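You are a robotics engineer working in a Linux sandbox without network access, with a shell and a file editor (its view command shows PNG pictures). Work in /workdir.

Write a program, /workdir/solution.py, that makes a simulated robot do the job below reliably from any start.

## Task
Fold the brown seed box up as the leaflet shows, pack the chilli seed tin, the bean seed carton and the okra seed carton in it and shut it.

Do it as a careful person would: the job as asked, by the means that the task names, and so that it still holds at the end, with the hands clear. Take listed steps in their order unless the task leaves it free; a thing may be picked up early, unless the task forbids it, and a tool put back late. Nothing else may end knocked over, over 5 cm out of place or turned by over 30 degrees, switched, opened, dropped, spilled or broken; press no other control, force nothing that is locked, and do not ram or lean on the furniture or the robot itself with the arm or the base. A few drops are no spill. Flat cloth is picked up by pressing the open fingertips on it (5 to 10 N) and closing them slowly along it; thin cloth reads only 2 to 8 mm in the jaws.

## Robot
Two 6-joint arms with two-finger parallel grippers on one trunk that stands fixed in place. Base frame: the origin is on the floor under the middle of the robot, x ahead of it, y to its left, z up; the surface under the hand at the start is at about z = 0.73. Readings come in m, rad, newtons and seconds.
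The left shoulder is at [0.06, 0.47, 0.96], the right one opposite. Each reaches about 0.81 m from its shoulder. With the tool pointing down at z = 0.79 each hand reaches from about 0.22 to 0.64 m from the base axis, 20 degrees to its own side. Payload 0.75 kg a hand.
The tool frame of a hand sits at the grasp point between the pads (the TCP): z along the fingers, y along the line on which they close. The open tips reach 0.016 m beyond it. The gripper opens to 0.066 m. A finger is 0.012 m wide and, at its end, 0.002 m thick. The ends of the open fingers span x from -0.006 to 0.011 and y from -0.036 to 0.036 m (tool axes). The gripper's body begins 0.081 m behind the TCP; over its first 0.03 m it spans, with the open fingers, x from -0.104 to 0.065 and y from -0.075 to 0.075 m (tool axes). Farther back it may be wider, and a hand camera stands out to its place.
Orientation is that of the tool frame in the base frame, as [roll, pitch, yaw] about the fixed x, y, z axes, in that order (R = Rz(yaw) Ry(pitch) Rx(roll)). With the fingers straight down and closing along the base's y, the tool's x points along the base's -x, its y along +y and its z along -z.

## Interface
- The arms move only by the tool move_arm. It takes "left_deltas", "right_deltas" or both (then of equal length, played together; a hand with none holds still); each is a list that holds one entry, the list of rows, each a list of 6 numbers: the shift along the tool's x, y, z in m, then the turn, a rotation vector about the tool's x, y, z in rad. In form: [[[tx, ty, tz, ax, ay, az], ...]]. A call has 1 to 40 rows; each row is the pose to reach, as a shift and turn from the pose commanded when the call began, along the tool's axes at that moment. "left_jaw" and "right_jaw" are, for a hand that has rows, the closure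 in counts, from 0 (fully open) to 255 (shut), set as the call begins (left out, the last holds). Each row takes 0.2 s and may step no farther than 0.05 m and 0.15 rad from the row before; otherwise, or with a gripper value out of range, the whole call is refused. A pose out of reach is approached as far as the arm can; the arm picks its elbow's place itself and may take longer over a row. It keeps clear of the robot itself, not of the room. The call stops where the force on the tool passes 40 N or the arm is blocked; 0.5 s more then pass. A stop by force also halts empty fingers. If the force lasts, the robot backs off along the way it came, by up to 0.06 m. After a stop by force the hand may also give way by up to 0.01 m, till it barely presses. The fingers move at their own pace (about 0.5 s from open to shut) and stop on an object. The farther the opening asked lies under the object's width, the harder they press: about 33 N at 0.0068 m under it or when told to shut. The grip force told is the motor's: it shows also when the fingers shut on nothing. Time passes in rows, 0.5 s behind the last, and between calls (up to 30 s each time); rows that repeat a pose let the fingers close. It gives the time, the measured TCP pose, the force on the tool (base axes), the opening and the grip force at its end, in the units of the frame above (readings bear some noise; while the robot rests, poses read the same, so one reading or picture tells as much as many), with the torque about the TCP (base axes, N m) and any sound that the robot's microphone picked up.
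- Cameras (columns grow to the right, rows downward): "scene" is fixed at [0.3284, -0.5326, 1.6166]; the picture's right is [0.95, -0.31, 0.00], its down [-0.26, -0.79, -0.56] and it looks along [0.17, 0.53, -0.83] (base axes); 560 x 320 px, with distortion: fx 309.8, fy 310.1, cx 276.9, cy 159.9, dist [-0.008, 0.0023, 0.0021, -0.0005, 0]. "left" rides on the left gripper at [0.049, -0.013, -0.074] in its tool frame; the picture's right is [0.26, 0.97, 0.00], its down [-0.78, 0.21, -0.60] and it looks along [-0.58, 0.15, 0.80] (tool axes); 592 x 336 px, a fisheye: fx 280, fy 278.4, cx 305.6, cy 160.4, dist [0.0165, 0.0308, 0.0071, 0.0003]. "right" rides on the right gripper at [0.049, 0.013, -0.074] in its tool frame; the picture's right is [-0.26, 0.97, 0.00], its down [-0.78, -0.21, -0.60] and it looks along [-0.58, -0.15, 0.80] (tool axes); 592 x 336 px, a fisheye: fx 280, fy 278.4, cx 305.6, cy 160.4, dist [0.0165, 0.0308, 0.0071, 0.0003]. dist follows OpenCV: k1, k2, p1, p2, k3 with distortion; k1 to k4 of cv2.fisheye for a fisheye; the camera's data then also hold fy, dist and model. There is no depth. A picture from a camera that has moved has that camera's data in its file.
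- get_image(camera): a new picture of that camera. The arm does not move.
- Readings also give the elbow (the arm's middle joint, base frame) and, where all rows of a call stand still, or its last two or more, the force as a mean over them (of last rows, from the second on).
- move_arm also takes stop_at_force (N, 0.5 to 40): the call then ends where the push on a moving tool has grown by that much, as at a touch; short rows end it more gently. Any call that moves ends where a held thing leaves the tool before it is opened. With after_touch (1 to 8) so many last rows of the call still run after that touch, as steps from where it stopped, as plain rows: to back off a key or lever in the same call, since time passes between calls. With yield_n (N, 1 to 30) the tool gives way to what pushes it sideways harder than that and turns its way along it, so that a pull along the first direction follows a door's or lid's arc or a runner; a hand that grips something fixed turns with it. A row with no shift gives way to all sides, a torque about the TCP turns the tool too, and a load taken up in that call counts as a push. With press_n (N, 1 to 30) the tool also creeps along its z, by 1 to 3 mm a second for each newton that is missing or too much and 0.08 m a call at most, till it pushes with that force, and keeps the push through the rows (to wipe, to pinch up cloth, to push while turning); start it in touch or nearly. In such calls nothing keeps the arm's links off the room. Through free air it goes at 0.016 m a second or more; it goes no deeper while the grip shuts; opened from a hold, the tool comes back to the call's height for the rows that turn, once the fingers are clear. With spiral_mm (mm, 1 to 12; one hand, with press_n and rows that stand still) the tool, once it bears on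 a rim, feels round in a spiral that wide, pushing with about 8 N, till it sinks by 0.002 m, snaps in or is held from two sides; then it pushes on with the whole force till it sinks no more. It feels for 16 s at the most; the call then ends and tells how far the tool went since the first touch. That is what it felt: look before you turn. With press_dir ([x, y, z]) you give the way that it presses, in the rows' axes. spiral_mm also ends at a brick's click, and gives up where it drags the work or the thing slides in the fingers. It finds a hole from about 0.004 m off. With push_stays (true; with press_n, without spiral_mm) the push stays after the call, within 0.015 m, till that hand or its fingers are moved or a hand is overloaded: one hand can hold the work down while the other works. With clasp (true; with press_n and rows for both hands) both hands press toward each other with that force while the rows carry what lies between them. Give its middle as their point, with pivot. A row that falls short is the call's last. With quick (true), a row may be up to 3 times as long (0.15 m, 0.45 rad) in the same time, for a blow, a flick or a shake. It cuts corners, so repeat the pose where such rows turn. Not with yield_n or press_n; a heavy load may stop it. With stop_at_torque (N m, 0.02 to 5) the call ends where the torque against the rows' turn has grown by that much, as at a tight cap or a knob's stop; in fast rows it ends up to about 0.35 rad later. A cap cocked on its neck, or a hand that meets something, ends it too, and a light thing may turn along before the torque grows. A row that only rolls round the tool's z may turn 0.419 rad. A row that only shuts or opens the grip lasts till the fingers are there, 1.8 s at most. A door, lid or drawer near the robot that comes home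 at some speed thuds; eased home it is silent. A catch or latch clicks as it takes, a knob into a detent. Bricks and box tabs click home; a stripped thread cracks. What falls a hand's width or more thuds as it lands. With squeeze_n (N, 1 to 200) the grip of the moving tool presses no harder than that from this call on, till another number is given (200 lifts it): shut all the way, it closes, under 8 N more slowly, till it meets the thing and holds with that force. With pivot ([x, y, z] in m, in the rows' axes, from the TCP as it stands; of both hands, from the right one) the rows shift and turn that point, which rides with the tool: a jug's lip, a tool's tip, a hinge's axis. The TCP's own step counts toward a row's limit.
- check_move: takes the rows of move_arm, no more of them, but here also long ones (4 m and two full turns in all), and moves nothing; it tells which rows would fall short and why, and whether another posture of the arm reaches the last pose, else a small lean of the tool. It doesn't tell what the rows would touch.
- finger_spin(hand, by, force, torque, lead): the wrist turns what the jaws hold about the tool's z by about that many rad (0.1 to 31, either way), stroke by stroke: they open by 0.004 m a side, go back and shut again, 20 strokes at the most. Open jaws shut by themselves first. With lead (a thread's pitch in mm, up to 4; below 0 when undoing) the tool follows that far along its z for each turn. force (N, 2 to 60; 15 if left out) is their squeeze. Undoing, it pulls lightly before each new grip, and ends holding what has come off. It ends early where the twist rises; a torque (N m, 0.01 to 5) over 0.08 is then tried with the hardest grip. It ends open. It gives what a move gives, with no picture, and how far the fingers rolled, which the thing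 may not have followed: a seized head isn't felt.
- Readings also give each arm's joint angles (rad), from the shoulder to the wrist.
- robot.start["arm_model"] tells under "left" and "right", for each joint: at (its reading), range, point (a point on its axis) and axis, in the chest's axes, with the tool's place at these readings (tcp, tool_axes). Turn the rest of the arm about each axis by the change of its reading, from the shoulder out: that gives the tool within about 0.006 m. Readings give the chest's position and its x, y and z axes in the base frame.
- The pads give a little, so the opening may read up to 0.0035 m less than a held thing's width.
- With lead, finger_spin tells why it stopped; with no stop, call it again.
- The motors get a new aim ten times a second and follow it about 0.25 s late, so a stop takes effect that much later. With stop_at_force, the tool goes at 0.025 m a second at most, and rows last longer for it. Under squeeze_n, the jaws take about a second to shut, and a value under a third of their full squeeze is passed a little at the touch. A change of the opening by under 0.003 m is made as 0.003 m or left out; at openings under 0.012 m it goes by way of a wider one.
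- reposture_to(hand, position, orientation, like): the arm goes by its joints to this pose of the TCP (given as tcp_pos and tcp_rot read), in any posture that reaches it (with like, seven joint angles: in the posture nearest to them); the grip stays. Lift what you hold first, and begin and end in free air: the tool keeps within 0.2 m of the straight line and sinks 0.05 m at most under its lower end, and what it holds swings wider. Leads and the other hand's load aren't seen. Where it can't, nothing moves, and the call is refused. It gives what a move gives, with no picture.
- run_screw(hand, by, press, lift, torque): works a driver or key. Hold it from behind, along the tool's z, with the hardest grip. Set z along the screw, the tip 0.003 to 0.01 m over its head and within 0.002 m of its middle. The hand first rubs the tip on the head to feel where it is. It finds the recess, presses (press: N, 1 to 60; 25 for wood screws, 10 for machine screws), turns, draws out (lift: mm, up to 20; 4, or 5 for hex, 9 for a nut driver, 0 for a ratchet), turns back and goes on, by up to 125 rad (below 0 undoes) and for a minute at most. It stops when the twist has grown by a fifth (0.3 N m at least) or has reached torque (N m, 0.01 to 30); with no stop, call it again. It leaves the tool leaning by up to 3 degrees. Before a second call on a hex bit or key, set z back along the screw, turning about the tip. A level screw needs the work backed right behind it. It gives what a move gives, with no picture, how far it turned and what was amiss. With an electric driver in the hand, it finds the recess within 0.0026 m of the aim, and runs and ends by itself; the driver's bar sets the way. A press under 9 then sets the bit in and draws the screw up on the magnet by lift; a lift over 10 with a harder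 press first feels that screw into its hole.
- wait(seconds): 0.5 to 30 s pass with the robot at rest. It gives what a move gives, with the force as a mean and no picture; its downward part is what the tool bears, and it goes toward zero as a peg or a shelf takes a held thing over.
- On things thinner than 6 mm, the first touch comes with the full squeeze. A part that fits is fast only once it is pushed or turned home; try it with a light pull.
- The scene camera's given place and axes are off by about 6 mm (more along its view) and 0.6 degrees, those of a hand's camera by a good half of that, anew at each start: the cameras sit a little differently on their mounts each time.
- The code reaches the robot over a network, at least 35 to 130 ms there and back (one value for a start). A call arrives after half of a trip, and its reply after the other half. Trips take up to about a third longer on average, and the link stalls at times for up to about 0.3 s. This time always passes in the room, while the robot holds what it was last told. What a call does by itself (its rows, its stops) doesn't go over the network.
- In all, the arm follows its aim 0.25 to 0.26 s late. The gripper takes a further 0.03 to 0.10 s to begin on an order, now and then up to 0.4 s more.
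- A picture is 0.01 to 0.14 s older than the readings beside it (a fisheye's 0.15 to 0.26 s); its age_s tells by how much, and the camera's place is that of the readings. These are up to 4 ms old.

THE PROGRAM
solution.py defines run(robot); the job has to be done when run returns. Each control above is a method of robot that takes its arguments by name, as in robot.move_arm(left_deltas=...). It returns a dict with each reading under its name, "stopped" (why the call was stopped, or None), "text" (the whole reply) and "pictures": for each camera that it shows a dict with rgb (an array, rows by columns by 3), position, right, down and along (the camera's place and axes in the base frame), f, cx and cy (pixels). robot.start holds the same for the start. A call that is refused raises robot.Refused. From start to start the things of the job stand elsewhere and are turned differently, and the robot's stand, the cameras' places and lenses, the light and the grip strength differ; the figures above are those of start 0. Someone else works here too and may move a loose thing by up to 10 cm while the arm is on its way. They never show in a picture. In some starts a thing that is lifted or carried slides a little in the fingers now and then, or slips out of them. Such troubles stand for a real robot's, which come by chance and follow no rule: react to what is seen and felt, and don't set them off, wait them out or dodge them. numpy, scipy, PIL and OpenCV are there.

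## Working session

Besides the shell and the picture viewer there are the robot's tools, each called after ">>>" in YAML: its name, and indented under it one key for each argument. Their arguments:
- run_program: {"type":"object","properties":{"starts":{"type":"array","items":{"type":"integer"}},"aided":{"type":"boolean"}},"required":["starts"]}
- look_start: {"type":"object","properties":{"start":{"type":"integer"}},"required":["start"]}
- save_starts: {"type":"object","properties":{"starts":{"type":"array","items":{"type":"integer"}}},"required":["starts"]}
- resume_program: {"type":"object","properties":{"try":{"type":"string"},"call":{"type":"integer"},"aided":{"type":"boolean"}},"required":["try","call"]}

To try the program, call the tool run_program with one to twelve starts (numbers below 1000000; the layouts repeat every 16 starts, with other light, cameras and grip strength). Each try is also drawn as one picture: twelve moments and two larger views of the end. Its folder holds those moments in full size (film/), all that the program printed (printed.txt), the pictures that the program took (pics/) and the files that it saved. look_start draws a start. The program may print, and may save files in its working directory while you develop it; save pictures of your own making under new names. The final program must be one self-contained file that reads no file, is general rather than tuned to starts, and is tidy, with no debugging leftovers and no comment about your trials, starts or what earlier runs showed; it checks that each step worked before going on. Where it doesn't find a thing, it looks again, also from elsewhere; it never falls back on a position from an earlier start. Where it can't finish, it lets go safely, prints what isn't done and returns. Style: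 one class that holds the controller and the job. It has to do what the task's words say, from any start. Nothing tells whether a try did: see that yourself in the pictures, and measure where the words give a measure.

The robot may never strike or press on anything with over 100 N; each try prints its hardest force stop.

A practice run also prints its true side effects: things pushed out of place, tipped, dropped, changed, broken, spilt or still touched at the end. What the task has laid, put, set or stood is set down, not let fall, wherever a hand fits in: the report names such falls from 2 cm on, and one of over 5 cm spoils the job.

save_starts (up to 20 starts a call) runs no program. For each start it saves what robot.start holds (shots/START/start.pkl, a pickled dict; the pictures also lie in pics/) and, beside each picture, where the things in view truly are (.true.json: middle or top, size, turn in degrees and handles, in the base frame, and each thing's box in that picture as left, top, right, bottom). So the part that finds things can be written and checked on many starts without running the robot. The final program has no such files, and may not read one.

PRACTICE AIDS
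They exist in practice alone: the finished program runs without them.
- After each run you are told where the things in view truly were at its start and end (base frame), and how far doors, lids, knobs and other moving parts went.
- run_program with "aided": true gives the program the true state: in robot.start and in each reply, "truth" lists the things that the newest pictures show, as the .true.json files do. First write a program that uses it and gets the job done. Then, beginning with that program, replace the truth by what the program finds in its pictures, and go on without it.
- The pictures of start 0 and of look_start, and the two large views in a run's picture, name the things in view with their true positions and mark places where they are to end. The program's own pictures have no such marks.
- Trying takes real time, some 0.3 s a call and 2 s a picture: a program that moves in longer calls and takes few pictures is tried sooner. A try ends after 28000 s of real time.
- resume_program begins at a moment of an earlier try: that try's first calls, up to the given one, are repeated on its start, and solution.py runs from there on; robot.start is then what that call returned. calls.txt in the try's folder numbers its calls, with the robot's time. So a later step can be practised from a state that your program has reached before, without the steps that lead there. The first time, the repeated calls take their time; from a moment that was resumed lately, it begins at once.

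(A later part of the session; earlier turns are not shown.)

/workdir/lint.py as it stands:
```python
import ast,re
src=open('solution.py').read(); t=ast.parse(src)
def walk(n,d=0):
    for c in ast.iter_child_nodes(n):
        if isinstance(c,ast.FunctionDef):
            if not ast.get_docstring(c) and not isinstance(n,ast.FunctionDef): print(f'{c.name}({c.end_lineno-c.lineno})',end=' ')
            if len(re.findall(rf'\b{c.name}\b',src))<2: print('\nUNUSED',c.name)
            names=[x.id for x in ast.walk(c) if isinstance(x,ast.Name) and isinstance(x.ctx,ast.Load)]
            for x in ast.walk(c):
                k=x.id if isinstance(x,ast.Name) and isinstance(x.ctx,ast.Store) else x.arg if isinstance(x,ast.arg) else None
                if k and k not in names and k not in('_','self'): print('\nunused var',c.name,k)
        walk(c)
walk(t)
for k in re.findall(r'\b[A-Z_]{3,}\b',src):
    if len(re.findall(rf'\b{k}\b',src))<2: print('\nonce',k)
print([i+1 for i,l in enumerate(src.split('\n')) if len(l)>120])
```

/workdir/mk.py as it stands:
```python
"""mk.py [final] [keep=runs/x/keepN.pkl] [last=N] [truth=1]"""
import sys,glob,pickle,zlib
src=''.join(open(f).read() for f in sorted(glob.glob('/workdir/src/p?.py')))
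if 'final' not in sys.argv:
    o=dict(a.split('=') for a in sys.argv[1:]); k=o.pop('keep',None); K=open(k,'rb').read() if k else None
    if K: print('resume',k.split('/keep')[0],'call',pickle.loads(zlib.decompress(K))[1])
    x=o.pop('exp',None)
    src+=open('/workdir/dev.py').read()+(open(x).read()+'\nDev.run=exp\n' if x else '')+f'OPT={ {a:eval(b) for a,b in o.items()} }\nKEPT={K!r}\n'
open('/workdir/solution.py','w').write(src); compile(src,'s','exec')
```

>>> run_program:
  starts: [5014,1015,343,326]
  aided: true

```text
start 5014: the program ran to its end; ended at 557 s after 238 calls; force stops 0; side effects: none; picture: runs/091_start5014/film.png
truly, at the start (base frame, m): brown seed box middle [0.451, 0.059, 0.731], turned -164.0 degrees; chilli seed tin middle [0.521, 0.326, 0.74], turned -115.0 degrees; brown seed box inside top [0.452, 0.057, 0.733], turned -164.0 degrees; bean seed carton middle [0.461, -0.313, 0.74], turned -104.0 degrees; okra seed carton middle [0.557, -0.276, 0.74], turned -87.0 degrees; brown seed box right lid wing middle [0.404, -0.152, 0.731], turned to 0.0 degrees (shut 90.0, open 0.0); brown seed box right front ear middle [0.313, 0.12, 0.731], turned to -0.0 degrees (shut 90.0, open 0.0); brown seed box right side middle [0.341, 0.026, 0.731], turned to 0.0 degrees (shut 90.0, open 0.0); brown seed box right back ear middle [0.368, -0.065, 0.731], turned to 0.0 degrees (shut 90.0, open 0.0); brown seed box lid middle [0.504, -0.12, 0.731], turned to -0.0 degrees (shut 90.0, open 0.0); brown seed box lid flap middle [0.528, -0.202, 0.731], turned to -0.0 degrees (shut 90.0, open 0.0); brown seed box front wall middle [0.425, 0.151, 0.731], turned to -0.0 degrees (shut 90.0, open 0.0); brown seed box wall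 top middle [0.417, 0.177, 0.731], turned to -0.0 degrees (shut 90.0, open 0.0); brown seed box inner wall middle [0.409, 0.203, 0.731], turned to 0.0 degrees (shut 90.0, open 0.0); brown seed box back wall middle [0.478, -0.033, 0.731], turned to -0.0 degrees (shut 90.0, open 0.0); brown seed box left lid wing middle [0.606, -0.093, 0.731], turned to 0.0 degrees (shut 90.0, open 0.0)
truly, at the end (base frame, m): brown seed box middle [0.377, 0.022, 0.731], turned -103.0 degrees; chilli seed tin middle [0.521, 0.326, 0.74], turned -115.0 degrees; brown seed box inside top [0.379, 0.022, 0.733], turned -103.0 degrees; bean seed carton middle [0.461, -0.313, 0.74], turned -104.0 degrees; okra seed carton middle [0.557, -0.276, 0.74], turned -87.0 degrees; brown seed box right side middle [0.356, -0.067, 0.756], turned to 89.8 degrees (shut 90.0, open 0.0); brown seed box left side middle [0.398, 0.111, 0.756], turned to 89.9 degrees (shut 90.0, open 0.0); brown seed box right back ear middle [0.431, -0.057, 0.756], turned to 85.0 degrees (shut 90.0, open 0.0); brown seed box left back ear middle [0.46, 0.069, 0.755], turned to 84.9 degrees (shut 90.0, open 0.0); brown seed box wall top middle [0.31, 0.038, 0.78], turned to 84.1 degrees (shut 90.0, open 0.0); brown seed box inner wall middle [0.314, 0.037, 0.757], turned to 95.0 degrees (shut 90.0, open 0.0); brown seed box front wall middle [0.307, 0.038, 0.756], turned to 89.4 degrees (shut 90.0, open 0.0); brown seed box back wall middle [0.47, 0.001, 0.731], turned to -0.0 degrees (shut 90.0, open 0.0); brown seed box right lid wing middle [0.538, -0.123, 0.732], turned to 0.4 degrees (shut 90.0, open 0.0); brown seed box left lid wing middle [0.585, 0.082, 0.732], turned to 0.1 degrees (shut 90.0, open 0.0); brown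 seed box lid middle [0.558, -0.02, 0.732], turned to 0.0 degrees (shut 90.0, open 0.0)
truly, parts that move: brown seed box right lid wing turns from 90 (shut) to 0 (open) degrees: 0 at the start, 0 to 0.4 on the way, 0.4 at the end; brown seed box right front ear turns from 90 (shut) to 0 (open) degrees: -0 at the start, -29.5 to 148.3 on the way, 89.6 at the end; brown seed box right side turns from 90 (shut) to 0 (open) degrees: 0 at the start, 0 to 148.7 on the way, 89.8 at the end; brown seed box right back ear turns from 90 (shut) to 0 (open) degrees: 0 at the start, -30.1 to 147.2 on the way, 85 at the end; brown seed box lid turns from 90 (shut) to 0 (open) degrees: -0 at the start, -0 to 2 on the way, 0 at the end; brown seed box lid flap turns from 90 (shut) to 0 (open) degrees: -0 at the start, -0 to 0.1 on the way, 0.1 at the end; brown seed box front wall turns from 90 (shut) to 0 (open) degrees: -0 at the start, -0 to 90.3 on the way, 89.4 at the end; brown seed box wall top turns from 90 (shut) to 0 (open) degrees: -0 at the start, -0 to 97.6 on the way, 84.1 at the end

start 1015: the program ran to its end; ended at 569 s after 242 calls; force stops 0; side effects: none; picture: runs/091_start1015/film.png
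truly, at the start (base frame, m): brown seed box middle [0.357, 0.065, 0.731], turned -161.0 degrees; chilli seed tin middle [0.34, 0.349, 0.74], turned -95.0 degrees; brown seed box inside top [0.357, 0.064, 0.733], turned -161.0 degrees; bean seed carton middle [0.326, -0.299, 0.74], turned -108.0 degrees; okra seed carton middle [0.411, -0.292, 0.74], turned -90.0 degrees; brown seed box right lid wing middle [0.319, -0.148, 0.731], turned to 0.0 degrees (shut 90.0, open 0.0); brown seed box lid flap middle [0.446, -0.192, 0.731], turned to -0.0 degrees (shut 90.0, open 0.0); brown seed box lid middle [0.417, -0.111, 0.731], turned to -0.0 degrees (shut 90.0, open 0.0); brown seed box front wall middle [0.325, 0.156, 0.731], turned to -0.0 degrees (shut 90.0, open 0.0); brown seed box wall top middle [0.316, 0.182, 0.731], turned to -0.0 degrees (shut 90.0, open 0.0); brown seed box inner wall middle [0.308, 0.207, 0.731], turned to 0.0 degrees (shut 90.0, open 0.0); brown seed box right back ear middle [0.279, -0.062, 0.731], turned to 0.0 degrees (shut 90.0, open 0.0); brown seed box right side middle [0.247, 0.027, 0.731], turned to 0.0 degrees (shut 90.0, open 0.0); brown seed box back wall middle [0.388, -0.025, 0.731], turned to -0.0 degrees (shut 90.0, open 0.0); brown seed box right front ear middle [0.216, 0.12, 0.731], turned to -0.0 degrees (shut 90.0, open 0.0); brown seed box left side middle [0.466, 0.103, 0.731], turned to 0.0 degrees (shut 90.0, open 0.0)
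truly, at the end (base frame, m): brown seed box middle [0.363, 0.041, 0.732], turned -103.0 degrees; chilli seed tin middle [0.34, 0.349, 0.74], turned -95.0 degrees; brown seed box inside top [0.365, 0.041, 0.733], turned -103.0 degrees; bean seed carton middle [0.326, -0.299, 0.74], turned -108.0 degrees; okra seed carton middle [0.411, -0.292, 0.74], turned -90.0 degrees; brown seed box right side middle [0.343, -0.048, 0.756], turned to 90.0 degrees (shut 90.0, open 0.0); brown seed box left side middle [0.384, 0.13, 0.756], turned to 90.2 degrees (shut 90.0, open 0.0); brown seed box right back ear middle [0.418, -0.038, 0.755], turned to 84.6 degrees (shut 90.0, open 0.0); brown seed box left back ear middle [0.446, 0.088, 0.755], turned to 85.7 degrees (shut 90.0, open 0.0); brown seed box wall top middle [0.297, 0.057, 0.78], turned to 82.5 degrees (shut 90.0, open 0.0); brown seed box inner wall middle [0.3, 0.056, 0.757], turned to 96.6 degrees (shut 90.0, open 0.0); brown seed box front wall middle [0.293, 0.057, 0.756], turned to 89.4 degrees (shut 90.0, open 0.0); brown seed box back wall middle [0.457, 0.019, 0.732], turned to -0.0 degrees (shut 90.0, open 0.0); brown seed box right lid wing middle [0.524, -0.104, 0.732], turned to 0.5 degrees (shut 90.0, open 0.0); brown seed box left lid wing middle [0.571, 0.1, 0.732], turned to 0.1 degrees (shut 90.0, open 0.0); brown seed box lid middle [0.545, -0.001, 0.731], turned to 0.0 degrees (shut 90.0, open 0.0)
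truly, parts that move: brown seed box right lid wing turns from 90 (shut) to 0 (open) degrees: 0 at the start, 0 to 0.5 on the way, 0.5 at the end; brown seed box lid flap turns from 90 (shut) to 0 (open) degrees: -0 at the start, -0 to 0.3 on the way, 0.1 at the end; brown seed box lid turns from 90 (shut) to 0 (open) degrees: -0 at the start, -0.3 to 1.6 on the way, 0 at the end; brown seed box front wall turns from 90 (shut) to 0 (open) degrees: -0 at the start, -0 to 90 on the way, 89.4 at the end; brown seed box wall top turns from 90 (shut) to 0 (open) degrees: -0 at the start, -0 to 97.8 on the way, 82.5 at the end; brown seed box inner wall turns from 90 (shut) to 0 (open) degrees: 0 at the start, 0 to 109.3 on the way, 96.6 at the end; brown seed box right back ear turns from 90 (shut) to 0 (open) degrees: 0 at the start, -27.8 to 146.3 on the way, 84.6 at the end; brown seed box right side turns from 90 (shut) to 0 (open) degrees: 0 at the start, 0 to 148.1 on the way, 90 at the end

start 343: the program ran to its end; ended at 575 s after 238 calls; force stops 0; side effects: none; picture: runs/091_start343/film.png
truly, at the start (base frame, m): brown seed box middle [0.357, 0.065, 0.731], turned -161.0 degrees; chilli seed tin middle [0.34, 0.349, 0.74], turned -95.0 degrees; brown seed box inside top [0.357, 0.064, 0.733], turned -161.0 degrees; bean seed carton middle [0.326, -0.299, 0.74], turned -108.0 degrees; okra seed carton middle [0.411, -0.292, 0.74], turned -90.0 degrees; brown seed box lid flap middle [0.446, -0.192, 0.731], turned to -0.0 degrees (shut 90.0, open 0.0); brown seed box lid middle [0.417, -0.111, 0.731], turned to -0.0 degrees (shut 90.0, open 0.0); brown seed box right lid wing middle [0.319, -0.148, 0.731], turned to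 0.0 degrees (shut 90.0, open 0.0); brown seed box front wall middle [0.325, 0.156, 0.731], turned to -0.0 degrees (shut 90.0, open 0.0); brown seed box left lid wing middle [0.518, -0.079, 0.731], turned to 0.0 degrees (shut 90.0, open 0.0); brown seed box wall top middle [0.316, 0.182, 0.731], turned to -0.0 degrees (shut 90.0, open 0.0); brown seed box inner wall middle [0.308, 0.207, 0.731], turned to 0.0 degrees (shut 90.0, open 0.0); brown seed box right front ear middle [0.216, 0.12, 0.731], turned to -0.0 degrees (shut 90.0, open 0.0); brown seed box right side middle [0.247, 0.027, 0.731], turned to 0.0 degrees (shut 90.0, open 0.0); brown seed box back wall middle [0.388, -0.025, 0.731], turned to -0.0 degrees (shut 90.0, open 0.0); brown seed box left front ear middle [0.434, 0.195, 0.731], turned to -0.0 degrees (shut 90.0, open 0.0)
truly, at the end (base frame, m): brown seed box middle [0.362, 0.037, 0.732], turned -103.0 degrees; chilli seed tin middle [0.34, 0.349, 0.74], turned -95.0 degrees; brown seed box inside top [0.364, 0.037, 0.733], turned -103.0 degrees; bean seed carton middle [0.326, -0.299, 0.74], turned -108.0 degrees; okra seed carton middle [0.411, -0.292, 0.74], turned -90.0 degrees; brown seed box right side middle [0.342, -0.052, 0.756], turned to 90.1 degrees (shut 90.0, open 0.0); brown seed box left side middle [0.382, 0.126, 0.756], turned to 90.1 degrees (shut 90.0, open 0.0); brown seed box right back ear middle [0.417, -0.041, 0.755], turned to 85.0 degrees (shut 90.0, open 0.0); brown seed box left back ear middle [0.445, 0.085, 0.755], turned to 85.3 degrees (shut 90.0, open 0.0); brown seed box wall top middle [0.295, 0.052, 0.78], turned to 82.9 degrees (shut 90.0, open 0.0); brown seed box inner wall middle [0.299, 0.051,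 0.757], turned to 96.2 degrees (shut 90.0, open 0.0); brown seed box front wall middle [0.292, 0.053, 0.756], turned to 89.4 degrees (shut 90.0, open 0.0); brown seed box back wall middle [0.455, 0.016, 0.731], turned to -0.0 degrees (shut 90.0, open 0.0); brown seed box right lid wing middle [0.524, -0.107, 0.732], turned to 0.6 degrees (shut 90.0, open 0.0); brown seed box left lid wing middle [0.57, 0.099, 0.732], turned to 0.1 degrees (shut 90.0, open 0.0); brown seed box lid middle [0.544, -0.003, 0.731], turned to 0.0 degrees (shut 90.0, open 0.0)
truly, parts that move: brown seed box lid flap turns from 90 (shut) to 0 (open) degrees: -0 at the start, -0 to 0.2 on the way, 0 at the end; brown seed box lid turns from 90 (shut) to 0 (open) degrees: -0 at the start, -0 to 0.9 on the way, 0 at the end; brown seed box right lid wing turns from 90 (shut) to 0 (open) degrees: 0 at the start, 0 to 0.6 on the way, 0.6 at the end; brown seed box front wall turns from 90 (shut) to 0 (open) degrees: -0 at the start, -0 to 90.3 on the way, 89.4 at the end; brown seed box left lid wing turns from 90 (shut) to 0 (open) degrees: 0 at the start, 0 to 0.1 on the way, 0.1 at the end; brown seed box wall top turns from 90 (shut) to 0 (open) degrees: -0 at the start, -0 to 97.8 on the way, 82.9 at the end; brown seed box inner wall turns from 90 (shut) to 0 (open) degrees: 0 at the start, 0 to 110.2 on the way, 96.2 at the end; brown seed box right front ear turns from 90 (shut) to 0 (open) degrees: -0 at the start, -34.5 to 148.2 on the way, 89.6 at the end

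start 326: the program ran to its end; ended at 571 s after 238 calls; force stops 0; side effects: none; picture: runs/091_start326/film.png
truly, at the start (base frame, m): brown seed box middle [0.451, 0.059, 0.731], turned -164.0 degrees; chilli seed tin middle [0.521, 0.326, 0.74], turned -115.0 degrees; brown seed box inside top [0.452, 0.057, 0.733], turned -164.0 degrees; bean seed carton middle [0.461, -0.313, 0.74], turned -104.0 degrees; okra seed carton middle [0.557, -0.276, 0.74], turned -87.0 degrees; brown seed box right front ear middle [0.313, 0.12, 0.731], turned to -0.0 degrees (shut 90.0, open 0.0); brown seed box right lid wing middle [0.404, -0.152, 0.731], turned to 0.0 degrees (shut 90.0, open 0.0); brown seed box front wall middle [0.425, 0.151, 0.731], turned to -0.0 degrees (shut 90.0, open 0.0); brown seed box wall top middle [0.417, 0.177, 0.731], turned to -0.0 degrees (shut 90.0, open 0.0); brown seed box right side middle [0.341, 0.026, 0.731], turned to 0.0 degrees (shut 90.0, open 0.0); brown seed box right back ear middle [0.368, -0.065, 0.731], turned to 0.0 degrees (shut 90.0, open 0.0); brown seed box inner wall middle [0.409, 0.203, 0.731], turned to 0.0 degrees (shut 90.0, open 0.0); brown seed box lid middle [0.504, -0.12, 0.731], turned to -0.0 degrees (shut 90.0, open 0.0); brown seed box back wall middle [0.478, -0.033, 0.731], turned to -0.0 degrees (shut 90.0, open 0.0); brown seed box left front ear middle [0.535, 0.185, 0.731], turned to -0.0 degrees (shut 90.0, open 0.0); brown seed box lid flap middle [0.528, -0.202, 0.731], turned to -0.0 degrees (shut 90.0, open 0.0)
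truly, at the end (base frame, m): brown seed box middle [0.382, 0.022, 0.732], turned -101.0 degrees; chilli seed tin middle [0.521, 0.326, 0.74], turned -115.0 degrees; brown seed box inside top [0.384, 0.022, 0.733], turned -101.0 degrees; bean seed carton middle [0.461, -0.313, 0.74], turned -104.0 degrees; okra seed carton middle [0.557, -0.276, 0.74], turned -87.0 degrees; brown seed box right side middle [0.365, -0.068, 0.756], turned to 89.9 degrees (shut 90.0, open 0.0); brown seed box left side middle [0.399, 0.112, 0.756], turned to 90.0 degrees (shut 90.0, open 0.0); brown seed box right back ear middle [0.44, -0.054, 0.755], turned to 85.3 degrees (shut 90.0, open 0.0); brown seed box left back ear middle [0.463, 0.073, 0.755], turned to 85.4 degrees (shut 90.0, open 0.0); brown seed box wall top middle [0.315, 0.035, 0.78], turned to 82.2 degrees (shut 90.0, open 0.0); brown seed box inner wall middle [0.319, 0.034, 0.757], turned to 96.9 degrees (shut 90.0, open 0.0); brown seed box front wall middle [0.312, 0.035, 0.756], turned to 89.4 degrees (shut 90.0, open 0.0); brown seed box back wall middle [0.476, 0.005, 0.732], turned to -0.0 degrees (shut 90.0, open 0.0); brown seed box left lid wing middle [0.587, 0.091, 0.732], turned to 0.1 degrees (shut 90.0, open 0.0); brown seed box right lid wing middle [0.549, -0.116, 0.732], turned to 0.3 degrees (shut 90.0, open 0.0); brown seed box lid middle [0.565, -0.012, 0.731], turned to 0.0 degrees (shut 90.0, open 0.0)
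truly, parts that move: brown seed box right front ear turns from 90 (shut) to 0 (open) degrees: -0 at the start, -27.8 to 148 on the way, 89.6 at the end; brown seed box right lid wing turns from 90 (shut) to 0 (open) degrees: 0 at the start, 0 to 0.3 on the way, 0.3 at the end; brown seed box front wall turns from 90 (shut) to 0 (open) degrees: -0 at the start, -0 to 90.1 on the way, 89.4 at the end; brown seed box wall top turns from 90 (shut) to 0 (open) degrees: -0 at the start, -0 to 97.8 on the way, 82.2 at the end; brown seed box right side turns from 90 (shut) to 0 (open) degrees: 0 at the start, 0 to 148.1 on the way, 89.9 at the end; brown seed box right back ear turns from 90 (shut) to 0 (open) degrees: 0 at the start, -27.8 to 147.4 on the way, 85.3 at the end; brown seed box inner wall turns from 90 (shut) to 0 (open) degrees: 0 at the start, 0 to 110.3 on the way, 96.9 at the end; brown seed box lid turns from 90 (shut) to 0 (open) degrees: -0 at the start, -0.5 to 1.3 on the way, 0 at the end
```

```bash
cd /workdir && python3 mk.py final && python3 lint.py | tail -1 && cp -r src old/src_092 && wc -l solution.py && python3 -c "print([n%16 for n in (10007,11014,12011,13004,14003,15008,16005,17005,18014,19007,20009,21010)])"
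```

```text
[]
1546 solution.py
[7, 6, 11, 12, 3, 0, 5, 13, 14, 15, 9, 2]
```

>>> run_program:
  starts: [10007,11014,12011,13004,14003,15008,16005,17005,18014,19007,20009,21010]

```text
start 10007: the program ran to its end; ended at 1009 s after 404 calls; force stops 1, the hardest at 40 N; side effects: none; picture: runs/092_start10007/film.png
truly, at the start (base frame, m): brown seed box middle [0.357, 0.065, 0.731], turned -161.0 degrees; chilli seed tin middle [0.34, 0.349, 0.74], turned -95.0 degrees; brown seed box inside top [0.357, 0.064, 0.733], turned -161.0 degrees; bean seed carton middle [0.326, -0.299, 0.74], turned -108.0 degrees; okra seed carton middle [0.411, -0.292, 0.74], turned -90.0 degrees; brown seed box left front ear middle [0.434, 0.195, 0.731], turned to -0.0 degrees (shut 90.0, open 0.0); brown seed box front wall middle [0.325, 0.156, 0.731], turned to -0.0 degrees (shut 90.0, open 0.0); brown seed box wall top middle [0.316, 0.182, 0.731], turned to -0.0 degrees (shut 90.0, open 0.0); brown seed box inner wall middle [0.308, 0.207, 0.731], turned to 0.0 degrees (shut 90.0, open 0.0); brown seed box left side middle [0.466, 0.103, 0.731], turned to 0.0 degrees (shut 90.0, open 0.0); brown seed box right lid wing middle [0.319, -0.148, 0.731], turned to 0.0 degrees (shut 90.0, open 0.0); brown seed box lid flap middle [0.446, -0.192, 0.731], turned to -0.0 degrees (shut 90.0, open 0.0); brown seed box lid middle [0.417, -0.111, 0.731], turned to -0.0 degrees (shut 90.0, open 0.0); brown seed box right front ear middle [0.216, 0.12, 0.731], turned to -0.0 degrees (shut 90.0, open 0.0); brown seed box left back ear middle [0.497, 0.013, 0.731], turned to 0.0 degrees (shut 90.0, open 0.0); brown seed box back wall middle [0.388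, -0.025, 0.731], turned to -0.0 degrees (shut 90.0, open 0.0)
truly, at the end (base frame, m): brown seed box inside top [0.388, 0.082, 0.733], turned 178.0 degrees; brown seed box wall top middle [0.39, 0.152, 0.78], turned to 79.2 degrees (shut 90.0, open 0.0); brown seed box back wall middle [0.386, 0.011, 0.756], turned to 87.5 degrees (shut 90.0, open 0.0); brown seed box front wall middle [0.39, 0.155, 0.756], turned to 89.5 degrees (shut 90.0, open 0.0); brown seed box inner wall middle [0.39, 0.148, 0.757], turned to 99.8 degrees (shut 90.0, open 0.0); brown seed box lid flap middle [0.39, 0.143, 0.754], turned to 84.9 degrees (shut 90.0, open 0.0); brown seed box lid middle [0.388, 0.076, 0.777], turned to 94.8 degrees (shut 90.0, open 0.0); brown seed box left side middle [0.479, 0.081, 0.756], turned to 89.8 degrees (shut 90.0, open 0.0); brown seed box right side middle [0.296, 0.086, 0.756], turned to 89.7 degrees (shut 90.0, open 0.0); box leaflet middle [0.782, 0.139, 0.867], turned -103.0 degrees
truly, parts that move: brown seed box left front ear turns from 90 (shut) to 0 (open) degrees: -0 at the start, -31.4 to 148.3 on the way, 89.6 at the end; brown seed box front wall turns from 90 (shut) to 0 (open) degrees: -0 at the start, -0 to 90.2 on the way, 89.5 at the end; brown seed box wall top turns from 90 (shut) to 0 (open) degrees: -0 at the start, -0.8 to 97 on the way, 79.2 at the end; brown seed box inner wall turns from 90 (shut) to 0 (open) degrees: 0 at the start, -0.5 to 109.5 on the way, 99.8 at the end; brown seed box left side turns from 90 (shut) to 0 (open) degrees: 0 at the start, 0 to 149.1 on the way, 89.8 at the end; brown seed box right lid wing turns from 90 (shut) to 0 (open) degrees: 0 at the start, 0 to 165.1 on the way, 95.1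 at the end; brown seed box lid flap turns from 90 (shut) to 0 (open) degrees: -0 at the start, -0 to 110.9 on the way, 84.9 at the end; brown seed box lid turns from 90 (shut) to 0 (open) degrees: -0 at the start, -0 to 94.8 on the way, 94.8 at the end
Letting go, as a move was cut short: stopped in row 34 (left hand): the force on the tool passed its limit at 40 N (the readings are from after the stop); the commanded pose is now the measured one.
The box is folded, packed and shut.

start 11014: the program ran to its end; ended at 1032 s after 402 calls; force stops 0; side effects: none; picture: runs/092_start11014/film.png
truly, at the start (base frame, m): brown seed box middle [0.451, 0.059, 0.731], turned -164.0 degrees; chilli seed tin middle [0.521, 0.326, 0.74], turned -115.0 degrees; brown seed box inside top [0.452, 0.057, 0.733], turned -164.0 degrees; bean seed carton middle [0.461, -0.313, 0.74], turned -104.0 degrees; okra seed carton middle [0.557, -0.276, 0.74], turned -87.0 degrees; brown seed box right front ear middle [0.313, 0.12, 0.731], turned to -0.0 degrees (shut 90.0, open 0.0); brown seed box right side middle [0.341, 0.026, 0.731], turned to 0.0 degrees (shut 90.0, open 0.0); brown seed box front wall middle [0.425, 0.151, 0.731], turned to -0.0 degrees (shut 90.0, open 0.0); brown seed box wall top middle [0.417, 0.177, 0.731], turned to -0.0 degrees (shut 90.0, open 0.0); brown seed box inner wall middle [0.409, 0.203, 0.731], turned to 0.0 degrees (shut 90.0, open 0.0); brown seed box right lid wing middle [0.404, -0.152, 0.731], turned to 0.0 degrees (shut 90.0, open 0.0); brown seed box right back ear middle [0.368, -0.065, 0.731], turned to 0.0 degrees (shut 90.0, open 0.0); brown seed box back wall middle [0.478, -0.033, 0.731], turned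 to -0.0 degrees (shut 90.0, open 0.0); brown seed box left front ear middle [0.535, 0.185, 0.731], turned to -0.0 degrees (shut 90.0, open 0.0); brown seed box left side middle [0.562, 0.092, 0.731], turned to 0.0 degrees (shut 90.0, open 0.0); brown seed box lid middle [0.504, -0.12, 0.731], turned to -0.0 degrees (shut 90.0, open 0.0)
truly, at the end (base frame, m): brown seed box wall top middle [0.392, 0.15, 0.78], turned to 78.8 degrees (shut 90.0, open 0.0); brown seed box back wall middle [0.389, 0.009, 0.756], turned to 87.5 degrees (shut 90.0, open 0.0); brown seed box front wall middle [0.393, 0.153, 0.756], turned to 89.5 degrees (shut 90.0, open 0.0); brown seed box inner wall middle [0.392, 0.146, 0.757], turned to 100.2 degrees (shut 90.0, open 0.0); brown seed box lid flap middle [0.392, 0.142, 0.756], turned to 85.6 degrees (shut 90.0, open 0.0); brown seed box lid middle [0.391, 0.075, 0.778], turned to 94.1 degrees (shut 90.0, open 0.0); brown seed box left side middle [0.482, 0.079, 0.756], turned to 89.8 degrees (shut 90.0, open 0.0); brown seed box right side middle [0.299, 0.084, 0.756], turned to 89.6 degrees (shut 90.0, open 0.0)
truly, parts that move: brown seed box right front ear turns from 90 (shut) to 0 (open) degrees: -0 at the start, -27.8 to 148 on the way, 89.6 at the end; brown seed box right side turns from 90 (shut) to 0 (open) degrees: 0 at the start, 0 to 148 on the way, 89.6 at the end; brown seed box front wall turns from 90 (shut) to 0 (open) degrees: -0 at the start, -0 to 90.4 on the way, 89.5 at the end; brown seed box wall top turns from 90 (shut) to 0 (open) degrees: -0 at the start, -0 to 96.3 on the way, 78.8 at the end; brown seed box inner wall turns from 90 (shut) to 0 (open) degrees: 0 at the start, 0 to 110.4 on the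 way, 100.2 at the end; brown seed box right lid wing turns from 90 (shut) to 0 (open) degrees: 0 at the start, 0 to 168.3 on the way, 97.2 at the end; brown seed box right back ear turns from 90 (shut) to 0 (open) degrees: 0 at the start, -27.8 to 147.4 on the way, 89.4 at the end; brown seed box back wall turns from 90 (shut) to 0 (open) degrees: -0 at the start, -2.9 to 90.5 on the way, 87.5 at the end
The box is folded, packed and shut.

start 12011: the program ran to its end; ended at 1043 s after 414 calls; force stops 0; side effects: none; picture: runs/092_start12011/film.png
truly, at the start (base frame, m): brown seed box middle [0.39, 0.075, 0.731], turned -42.0 degrees; chilli seed tin middle [0.386, 0.357, 0.74], turned -93.0 degrees; brown seed box inside top [0.391, 0.077, 0.733], turned -42.0 degrees; bean seed carton middle [0.342, -0.287, 0.74], turned -85.0 degrees; okra seed carton middle [0.464, -0.242, 0.74], turned -129.0 degrees; brown seed box left side middle [0.304, 0.152, 0.731], turned to 0.0 degrees (shut 90.0, open 0.0); brown seed box left back ear middle [0.367, 0.223, 0.731], turned to 0.0 degrees (shut 90.0, open 0.0); brown seed box right front ear middle [0.411, -0.074, 0.731], turned to -0.0 degrees (shut 90.0, open 0.0); brown seed box inner wall middle [0.29, -0.037, 0.731], turned to 0.0 degrees (shut 90.0, open 0.0); brown seed box left front ear middle [0.239, 0.08, 0.731], turned to -0.0 degrees (shut 90.0, open 0.0); brown seed box wall top middle [0.308, -0.016, 0.731], turned to -0.0 degrees (shut 90.0, open 0.0); brown seed box back wall middle [0.454, 0.147, 0.731], turned to -0.0 degrees (shut 90.0, open 0.0); brown seed box front wall middle [0.326, 0.004, 0.731], turned to -0.0 degrees (shut 90.0, open 0.0); brown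 seed box left lid wing middle [0.438, 0.286, 0.731], turned to 0.0 degrees (shut 90.0, open 0.0); brown seed box right side middle [0.476, -0.002, 0.731], turned to 0.0 degrees (shut 90.0, open 0.0); brown seed box lid middle [0.514, 0.214, 0.731], turned to -0.0 degrees (shut 90.0, open 0.0)
truly, at the end (base frame, m): brown seed box wall top middle [0.394, 0.149, 0.78], turned to 81.7 degrees (shut 90.0, open 0.0); brown seed box front wall middle [0.394, 0.153, 0.756], turned to 89.5 degrees (shut 90.0, open 0.0); brown seed box inner wall middle [0.393, 0.145, 0.757], turned to 97.3 degrees (shut 90.0, open 0.0); brown seed box back wall middle [0.39, 0.008, 0.756], turned to 87.5 degrees (shut 90.0, open 0.0); brown seed box lid flap middle [0.393, 0.141, 0.755], turned to 85.4 degrees (shut 90.0, open 0.0); brown seed box lid middle [0.392, 0.074, 0.777], turned to 94.4 degrees (shut 90.0, open 0.0); brown seed box right lid wing middle [0.307, 0.078, 0.759], turned to 97.2 degrees (shut 90.0, open 0.0); brown seed box left side middle [0.483, 0.078, 0.756], turned to 90.0 degrees (shut 90.0, open 0.0); brown seed box right side middle [0.3, 0.083, 0.756], turned to 89.8 degrees (shut 90.0, open 0.0); box leaflet middle [0.818, 0.196, 0.867], turned -89.0 degrees
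truly, parts that move: brown seed box left side turns from 90 (shut) to 0 (open) degrees: 0 at the start, 0 to 148.8 on the way, 90 at the end; brown seed box left back ear turns from 90 (shut) to 0 (open) degrees: 0 at the start, -30.9 to 147.8 on the way, 89.4 at the end; brown seed box right front ear turns from 90 (shut) to 0 (open) degrees: -0 at the start, -29.2 to 147.8 on the way, 89.6 at the end; brown seed box inner wall turns from 90 (shut) to 0 (open) degrees: 0 at the start, 0 to 110.7 on the way, 97.3 at the end; brown seed box left front ear turns from 90 (shut) to 0 (open) degrees: -0 at the start, -30.3 to 148.4 on the way, 89.6 at the end; brown seed box wall top turns from 90 (shut) to 0 (open) degrees: -0 at the start, -0 to 97.6 on the way, 81.7 at the end; brown seed box back wall turns from 90 (shut) to 0 (open) degrees: -0 at the start, -3.1 to 90.5 on the way, 87.5 at the end; brown seed box front wall turns from 90 (shut) to 0 (open) degrees: -0 at the start, -0 to 90.1 on the way, 89.5 at the end
Letting go, as a move was cut short: stopped in row 6 (right hand): the held thing left the tool; the commanded pose is now the measured one.
The box is folded, packed and shut.

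start 13004: the program ran to its end; ended at 1055 s after 411 calls; force stops 0; side effects: none; picture: runs/092_start13004/film.png
truly, at the start (base frame, m): brown seed box middle [0.419, 0.026, 0.731], turned -164.0 degrees; chilli seed tin middle [0.462, 0.335, 0.74], turned -90.0 degrees; brown seed box inside top [0.419, 0.024, 0.733], turned -164.0 degrees; bean seed carton middle [0.406, -0.325, 0.74], turned -103.0 degrees; okra seed carton middle [0.496, -0.334, 0.74], turned -91.0 degrees; brown seed box front wall middle [0.393, 0.118, 0.731], turned to -0.0 degrees (shut 90.0, open 0.0); brown seed box right front ear middle [0.281, 0.088, 0.731], turned to -0.0 degrees (shut 90.0, open 0.0); brown seed box wall top middle [0.385, 0.145, 0.731], turned to -0.0 degrees (shut 90.0, open 0.0); brown seed box inner wall middle [0.378, 0.17, 0.731], turned to 0.0 degrees (shut 90.0, open 0.0); brown seed box lid flap middle [0.493, -0.236, 0.731], turned to -0.0 degrees (shut 90.0, open 0.0); brown seed box right side middle [0.308, -0.006, 0.731], turned to 0.0 degrees (shut 90.0, open 0.0); brown seed box left front ear middle [0.503, 0.151, 0.731], turned to -0.0 degrees (shut 90.0, open 0.0); blue cloth middle [0.589, -0.489, 0.747], its own corners [[0.575, -0.484, 0.731], [0.642, -0.505, 0.731], [0.706, -0.456, 0.731], [0.514, -0.434, 0.731]], 28% lying open; brown seed box lid middle [0.47, -0.153, 0.731], turned to -0.0 degrees (shut 90.0, open 0.0); brown seed box right lid wing middle [0.37, -0.185, 0.731], turned to 0.0 degrees (shut 90.0, open 0.0); brown seed box back wall middle [0.445, -0.066, 0.731], turned to -0.0 degrees (shut 90.0, open 0.0)
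truly, at the end (base frame, m): brown seed box wall top middle [0.39, 0.152, 0.78], turned to 80.1 degrees (shut 90.0, open 0.0); brown seed box front wall middle [0.39, 0.155, 0.756], turned to 89.5 degrees (shut 90.0, open 0.0); brown seed box back wall middle [0.388, 0.011, 0.756], turned to 87.5 degrees (shut 90.0, open 0.0); brown seed box inner wall middle [0.39, 0.148, 0.757], turned to 98.9 degrees (shut 90.0, open 0.0); brown seed box lid flap middle [0.39, 0.144, 0.755], turned to 85.1 degrees (shut 90.0, open 0.0); brown seed box lid middle [0.389, 0.077, 0.777], turned to 94.6 degrees (shut 90.0, open 0.0); brown seed box left side middle [0.48, 0.082, 0.756], turned to 89.8 degrees (shut 90.0, open 0.0); brown seed box right side middle [0.297, 0.085, 0.756], turned to 89.7 degrees (shut 90.0, open 0.0)
truly, parts that move: brown seed box front wall turns from 90 (shut) to 0 (open) degrees: -0 at the start, -0 to 90.3 on the way, 89.5 at the end; brown seed box right front ear turns from 90 (shut) to 0 (open) degrees: -0 at the start, -33.5 to 148.4 on the way, 89.6 at the end; brown seed box wall top turns from 90 (shut) to 0 (open) degrees: -0 at the start, -0 to 97.1 on the way, 80.1 at the end; brown seed box inner wall turns from 90 (shut) to 0 (open) degrees: 0 at the start, 0 to 110.2 on the way, 98.9 at the end; brown seed box lid flap turns from 90 (shut) to 0 (open) degrees: -0 at the start, -0 to 109.5 on the way, 85.1 at the end; brown seed box right side turns from 90 (shut) to 0 (open) degrees: 0 at the start, 0 to 149.6 on the way, 89.7 at the end; brown seed box left front ear turns from 90 (shut) to 0 (open) degrees: -0 at the start, -33 to 148.2 on the way, 89.6 at the end; brown seed box lid turns from 90 (shut) to 0 (open) degrees: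 -0 at the start, -0 to 94.6 on the way, 94.6 at the end
The box is folded, packed and shut.

start 14003: the program ran to its end; ended at 1030 s after 419 calls; force stops 0; side effects: none; picture: runs/092_start14003/film.png
truly, at the start (base frame, m): brown seed box middle [0.348, 0.059, 0.731], turned -46.0 degrees; chilli seed tin middle [0.336, 0.298, 0.74], turned -112.0 degrees; brown seed box inside top [0.349, 0.06, 0.733], turned -46.0 degrees; bean seed carton middle [0.29, -0.266, 0.74], turned -103.0 degrees; okra seed carton middle [0.384, -0.312, 0.74], turned -104.0 degrees; brown seed box right front ear middle [0.358, -0.092, 0.731], turned to -0.0 degrees (shut 90.0, open 0.0); brown seed box left side middle [0.267, 0.142, 0.731], turned to 0.0 degrees (shut 90.0, open 0.0); brown seed box left back ear middle [0.336, 0.208, 0.731], turned to 0.0 degrees (shut 90.0, open 0.0); brown seed box back wall middle [0.416, 0.126, 0.731], turned to -0.0 degrees (shut 90.0, open 0.0); brown seed box right side middle [0.428, -0.024, 0.731], turned to 0.0 degrees (shut 90.0, open 0.0); brown seed box left front ear middle [0.197, 0.074, 0.731], turned to -0.0 degrees (shut 90.0, open 0.0); brown seed box front wall middle [0.279, -0.008, 0.731], turned to -0.0 degrees (shut 90.0, open 0.0); brown seed box left lid wing middle [0.41, 0.266, 0.731], turned to 0.0 degrees (shut 90.0, open 0.0); brown seed box lid middle [0.481, 0.189, 0.731], turned to -0.0 degrees (shut 90.0, open 0.0); brown seed box inner wall middle [0.24, -0.045, 0.731], turned to 0.0 degrees (shut 90.0, open 0.0); brown seed box wall top middle [0.259, -0.027, 0.731], turned to -0.0 degrees (shut 90.0, open 0.0)
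truly, at the end (base frame, m): brown seed box wall top middle [0.397, 0.15, 0.78], turned to 81.4 degrees (shut 90.0, open 0.0); brown seed box front wall middle [0.397, 0.154, 0.756], turned to 89.5 degrees (shut 90.0, open 0.0); brown seed box inner wall middle [0.397, 0.147, 0.757], turned to 97.9 degrees (shut 90.0, open 0.0); brown seed box back wall middle [0.394, 0.009, 0.756], turned to 87.5 degrees (shut 90.0, open 0.0); brown seed box lid flap middle [0.397, 0.142, 0.756], turned to 85.4 degrees (shut 90.0, open 0.0); brown seed box lid middle [0.395, 0.075, 0.778], turned to 94.0 degrees (shut 90.0, open 0.0); brown seed box right lid wing middle [0.31, 0.079, 0.76], turned to 96.5 degrees (shut 90.0, open 0.0); brown seed box left side middle [0.487, 0.08, 0.756], turned to 89.9 degrees (shut 90.0, open 0.0); brown seed box right side middle [0.304, 0.084, 0.756], turned to 89.8 degrees (shut 90.0, open 0.0); box leaflet middle [0.774, -0.065, 0.867], turned -101.0 degrees
truly, parts that move: brown seed box right front ear turns from 90 (shut) to 0 (open) degrees: -0 at the start, -28.5 to 148 on the way, 89.6 at the end; brown seed box left side turns from 90 (shut) to 0 (open) degrees: 0 at the start, 0 to 149 on the way, 89.9 at the end; brown seed box left back ear turns from 90 (shut) to 0 (open) degrees: 0 at the start, -31.4 to 147.8 on the way, 89.4 at the end; brown seed box back wall turns from 90 (shut) to 0 (open) degrees: -0 at the start, -2.6 to 90.5 on the way, 87.5 at the end; brown seed box right side turns from 90 (shut) to 0 (open) degrees: 0 at the start, 0 to 148.4 on the way, 89.8 at the end; brown seed box left front ear turns from 90 (shut) to 0 (open) degrees: -0 at the start, -30.8 to 148.2 on the way, 89.6 at the end; brown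 seed box front wall turns from 90 (shut) to 0 (open) degrees: -0 at the start, -0 to 90 on the way, 89.5 at the end; brown seed box left lid wing turns from 90 (shut) to 0 (open) degrees: 0 at the start, 0 to 164.7 on the way, 94.7 at the end
Letting go, as the chilli seed tin is not in the fingers.
The box is folded, packed and shut.

start 15008: the program ran to its end; ended at 1076 s after 419 calls; force stops 0; side effects: none; picture: runs/092_start15008/film.png
truly, at the start (base frame, m): brown seed box middle [0.479, 0.034, 0.731], turned 168.0 degrees; chilli seed tin middle [0.459, 0.316, 0.74], turned -100.0 degrees; brown seed box inside top [0.479, 0.033, 0.733], turned 168.0 degrees; bean seed carton middle [0.403, -0.334, 0.74], turned -70.0 degrees; okra seed carton middle [0.498, -0.309, 0.74], turned -76.0 degrees; brown seed box right front ear middle [0.387, 0.154, 0.731], turned to -0.0 degrees (shut 90.0, open 0.0); brown seed box right side middle [0.366, 0.059, 0.731], turned to 0.0 degrees (shut 90.0, open 0.0); brown seed box lid flap middle [0.422, -0.232, 0.731], turned to -0.0 degrees (shut 90.0, open 0.0); brown seed box right back ear middle [0.346, -0.034, 0.731], turned to 0.0 degrees (shut 90.0, open 0.0); brown seed box right lid wing middle [0.337, -0.128, 0.731], turned to 0.0 degrees (shut 90.0, open 0.0); brown seed box lid middle [0.44, -0.148, 0.731], turned to -0.0 degrees (shut 90.0, open 0.0); brown seed box front wall middle [0.499, 0.128, 0.731], turned to -0.0 degrees (shut 90.0, open 0.0); brown seed box wall top middle [0.505, 0.155, 0.731], turned to -0.0 degrees (shut 90.0, open 0.0); brown seed box inner wall middle [0.511, 0.181, 0.731], turned to 0.0 degrees (shut 90.0, open 0.0); brown seed box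 back wall middle [0.459, -0.059, 0.731], turned to -0.0 degrees (shut 90.0, open 0.0); brown seed box left lid wing middle [0.542, -0.173, 0.731], turned to 0.0 degrees (shut 90.0, open 0.0)
truly, at the end (base frame, m): brown seed box wall top middle [0.399, 0.15, 0.78], turned to 79.5 degrees (shut 90.0, open 0.0); brown seed box back wall middle [0.395, 0.009, 0.756], turned to 87.5 degrees (shut 90.0, open 0.0); brown seed box front wall middle [0.399, 0.153, 0.756], turned to 89.5 degrees (shut 90.0, open 0.0); brown seed box inner wall middle [0.399, 0.146, 0.757], turned to 99.5 degrees (shut 90.0, open 0.0); brown seed box lid flap middle [0.399, 0.142, 0.756], turned to 85.5 degrees (shut 90.0, open 0.0); brown seed box lid middle [0.397, 0.075, 0.778], turned to 94.2 degrees (shut 90.0, open 0.0); brown seed box right side middle [0.306, 0.084, 0.756], turned to 89.5 degrees (shut 90.0, open 0.0); brown seed box left side middle [0.489, 0.079, 0.756], turned to 89.8 degrees (shut 90.0, open 0.0)
truly, parts that move: brown seed box right front ear turns from 90 (shut) to 0 (open) degrees: -0 at the start, -34.2 to 149 on the way, 89.6 at the end; brown seed box right side turns from 90 (shut) to 0 (open) degrees: 0 at the start, 0 to 149.7 on the way, 89.5 at the end; brown seed box lid flap turns from 90 (shut) to 0 (open) degrees: -0 at the start, -0 to 108.7 on the way, 85.5 at the end; brown seed box right back ear turns from 90 (shut) to 0 (open) degrees: 0 at the start, -34.7 to 147.4 on the way, 89.5 at the end; brown seed box right lid wing turns from 90 (shut) to 0 (open) degrees: 0 at the start, 0 to 169.3 on the way, 97.3 at the end; brown seed box lid turns from 90 (shut) to 0 (open) degrees: -0 at the start, -0.1 to 94.2 on the way, 94.2 at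 the end; brown seed box front wall turns from 90 (shut) to 0 (open) degrees: -0 at the start, -0 to 90.1 on the way, 89.5 at the end; brown seed box wall top turns from 90 (shut) to 0 (open) degrees: -0 at the start, -0 to 89.7 on the way, 79.5 at the end
The box is folded, packed and shut.

start 16005: the program ran to its end; ended at 1021 s after 402 calls; force stops 0; side effects: none; picture: runs/092_start16005/film.png
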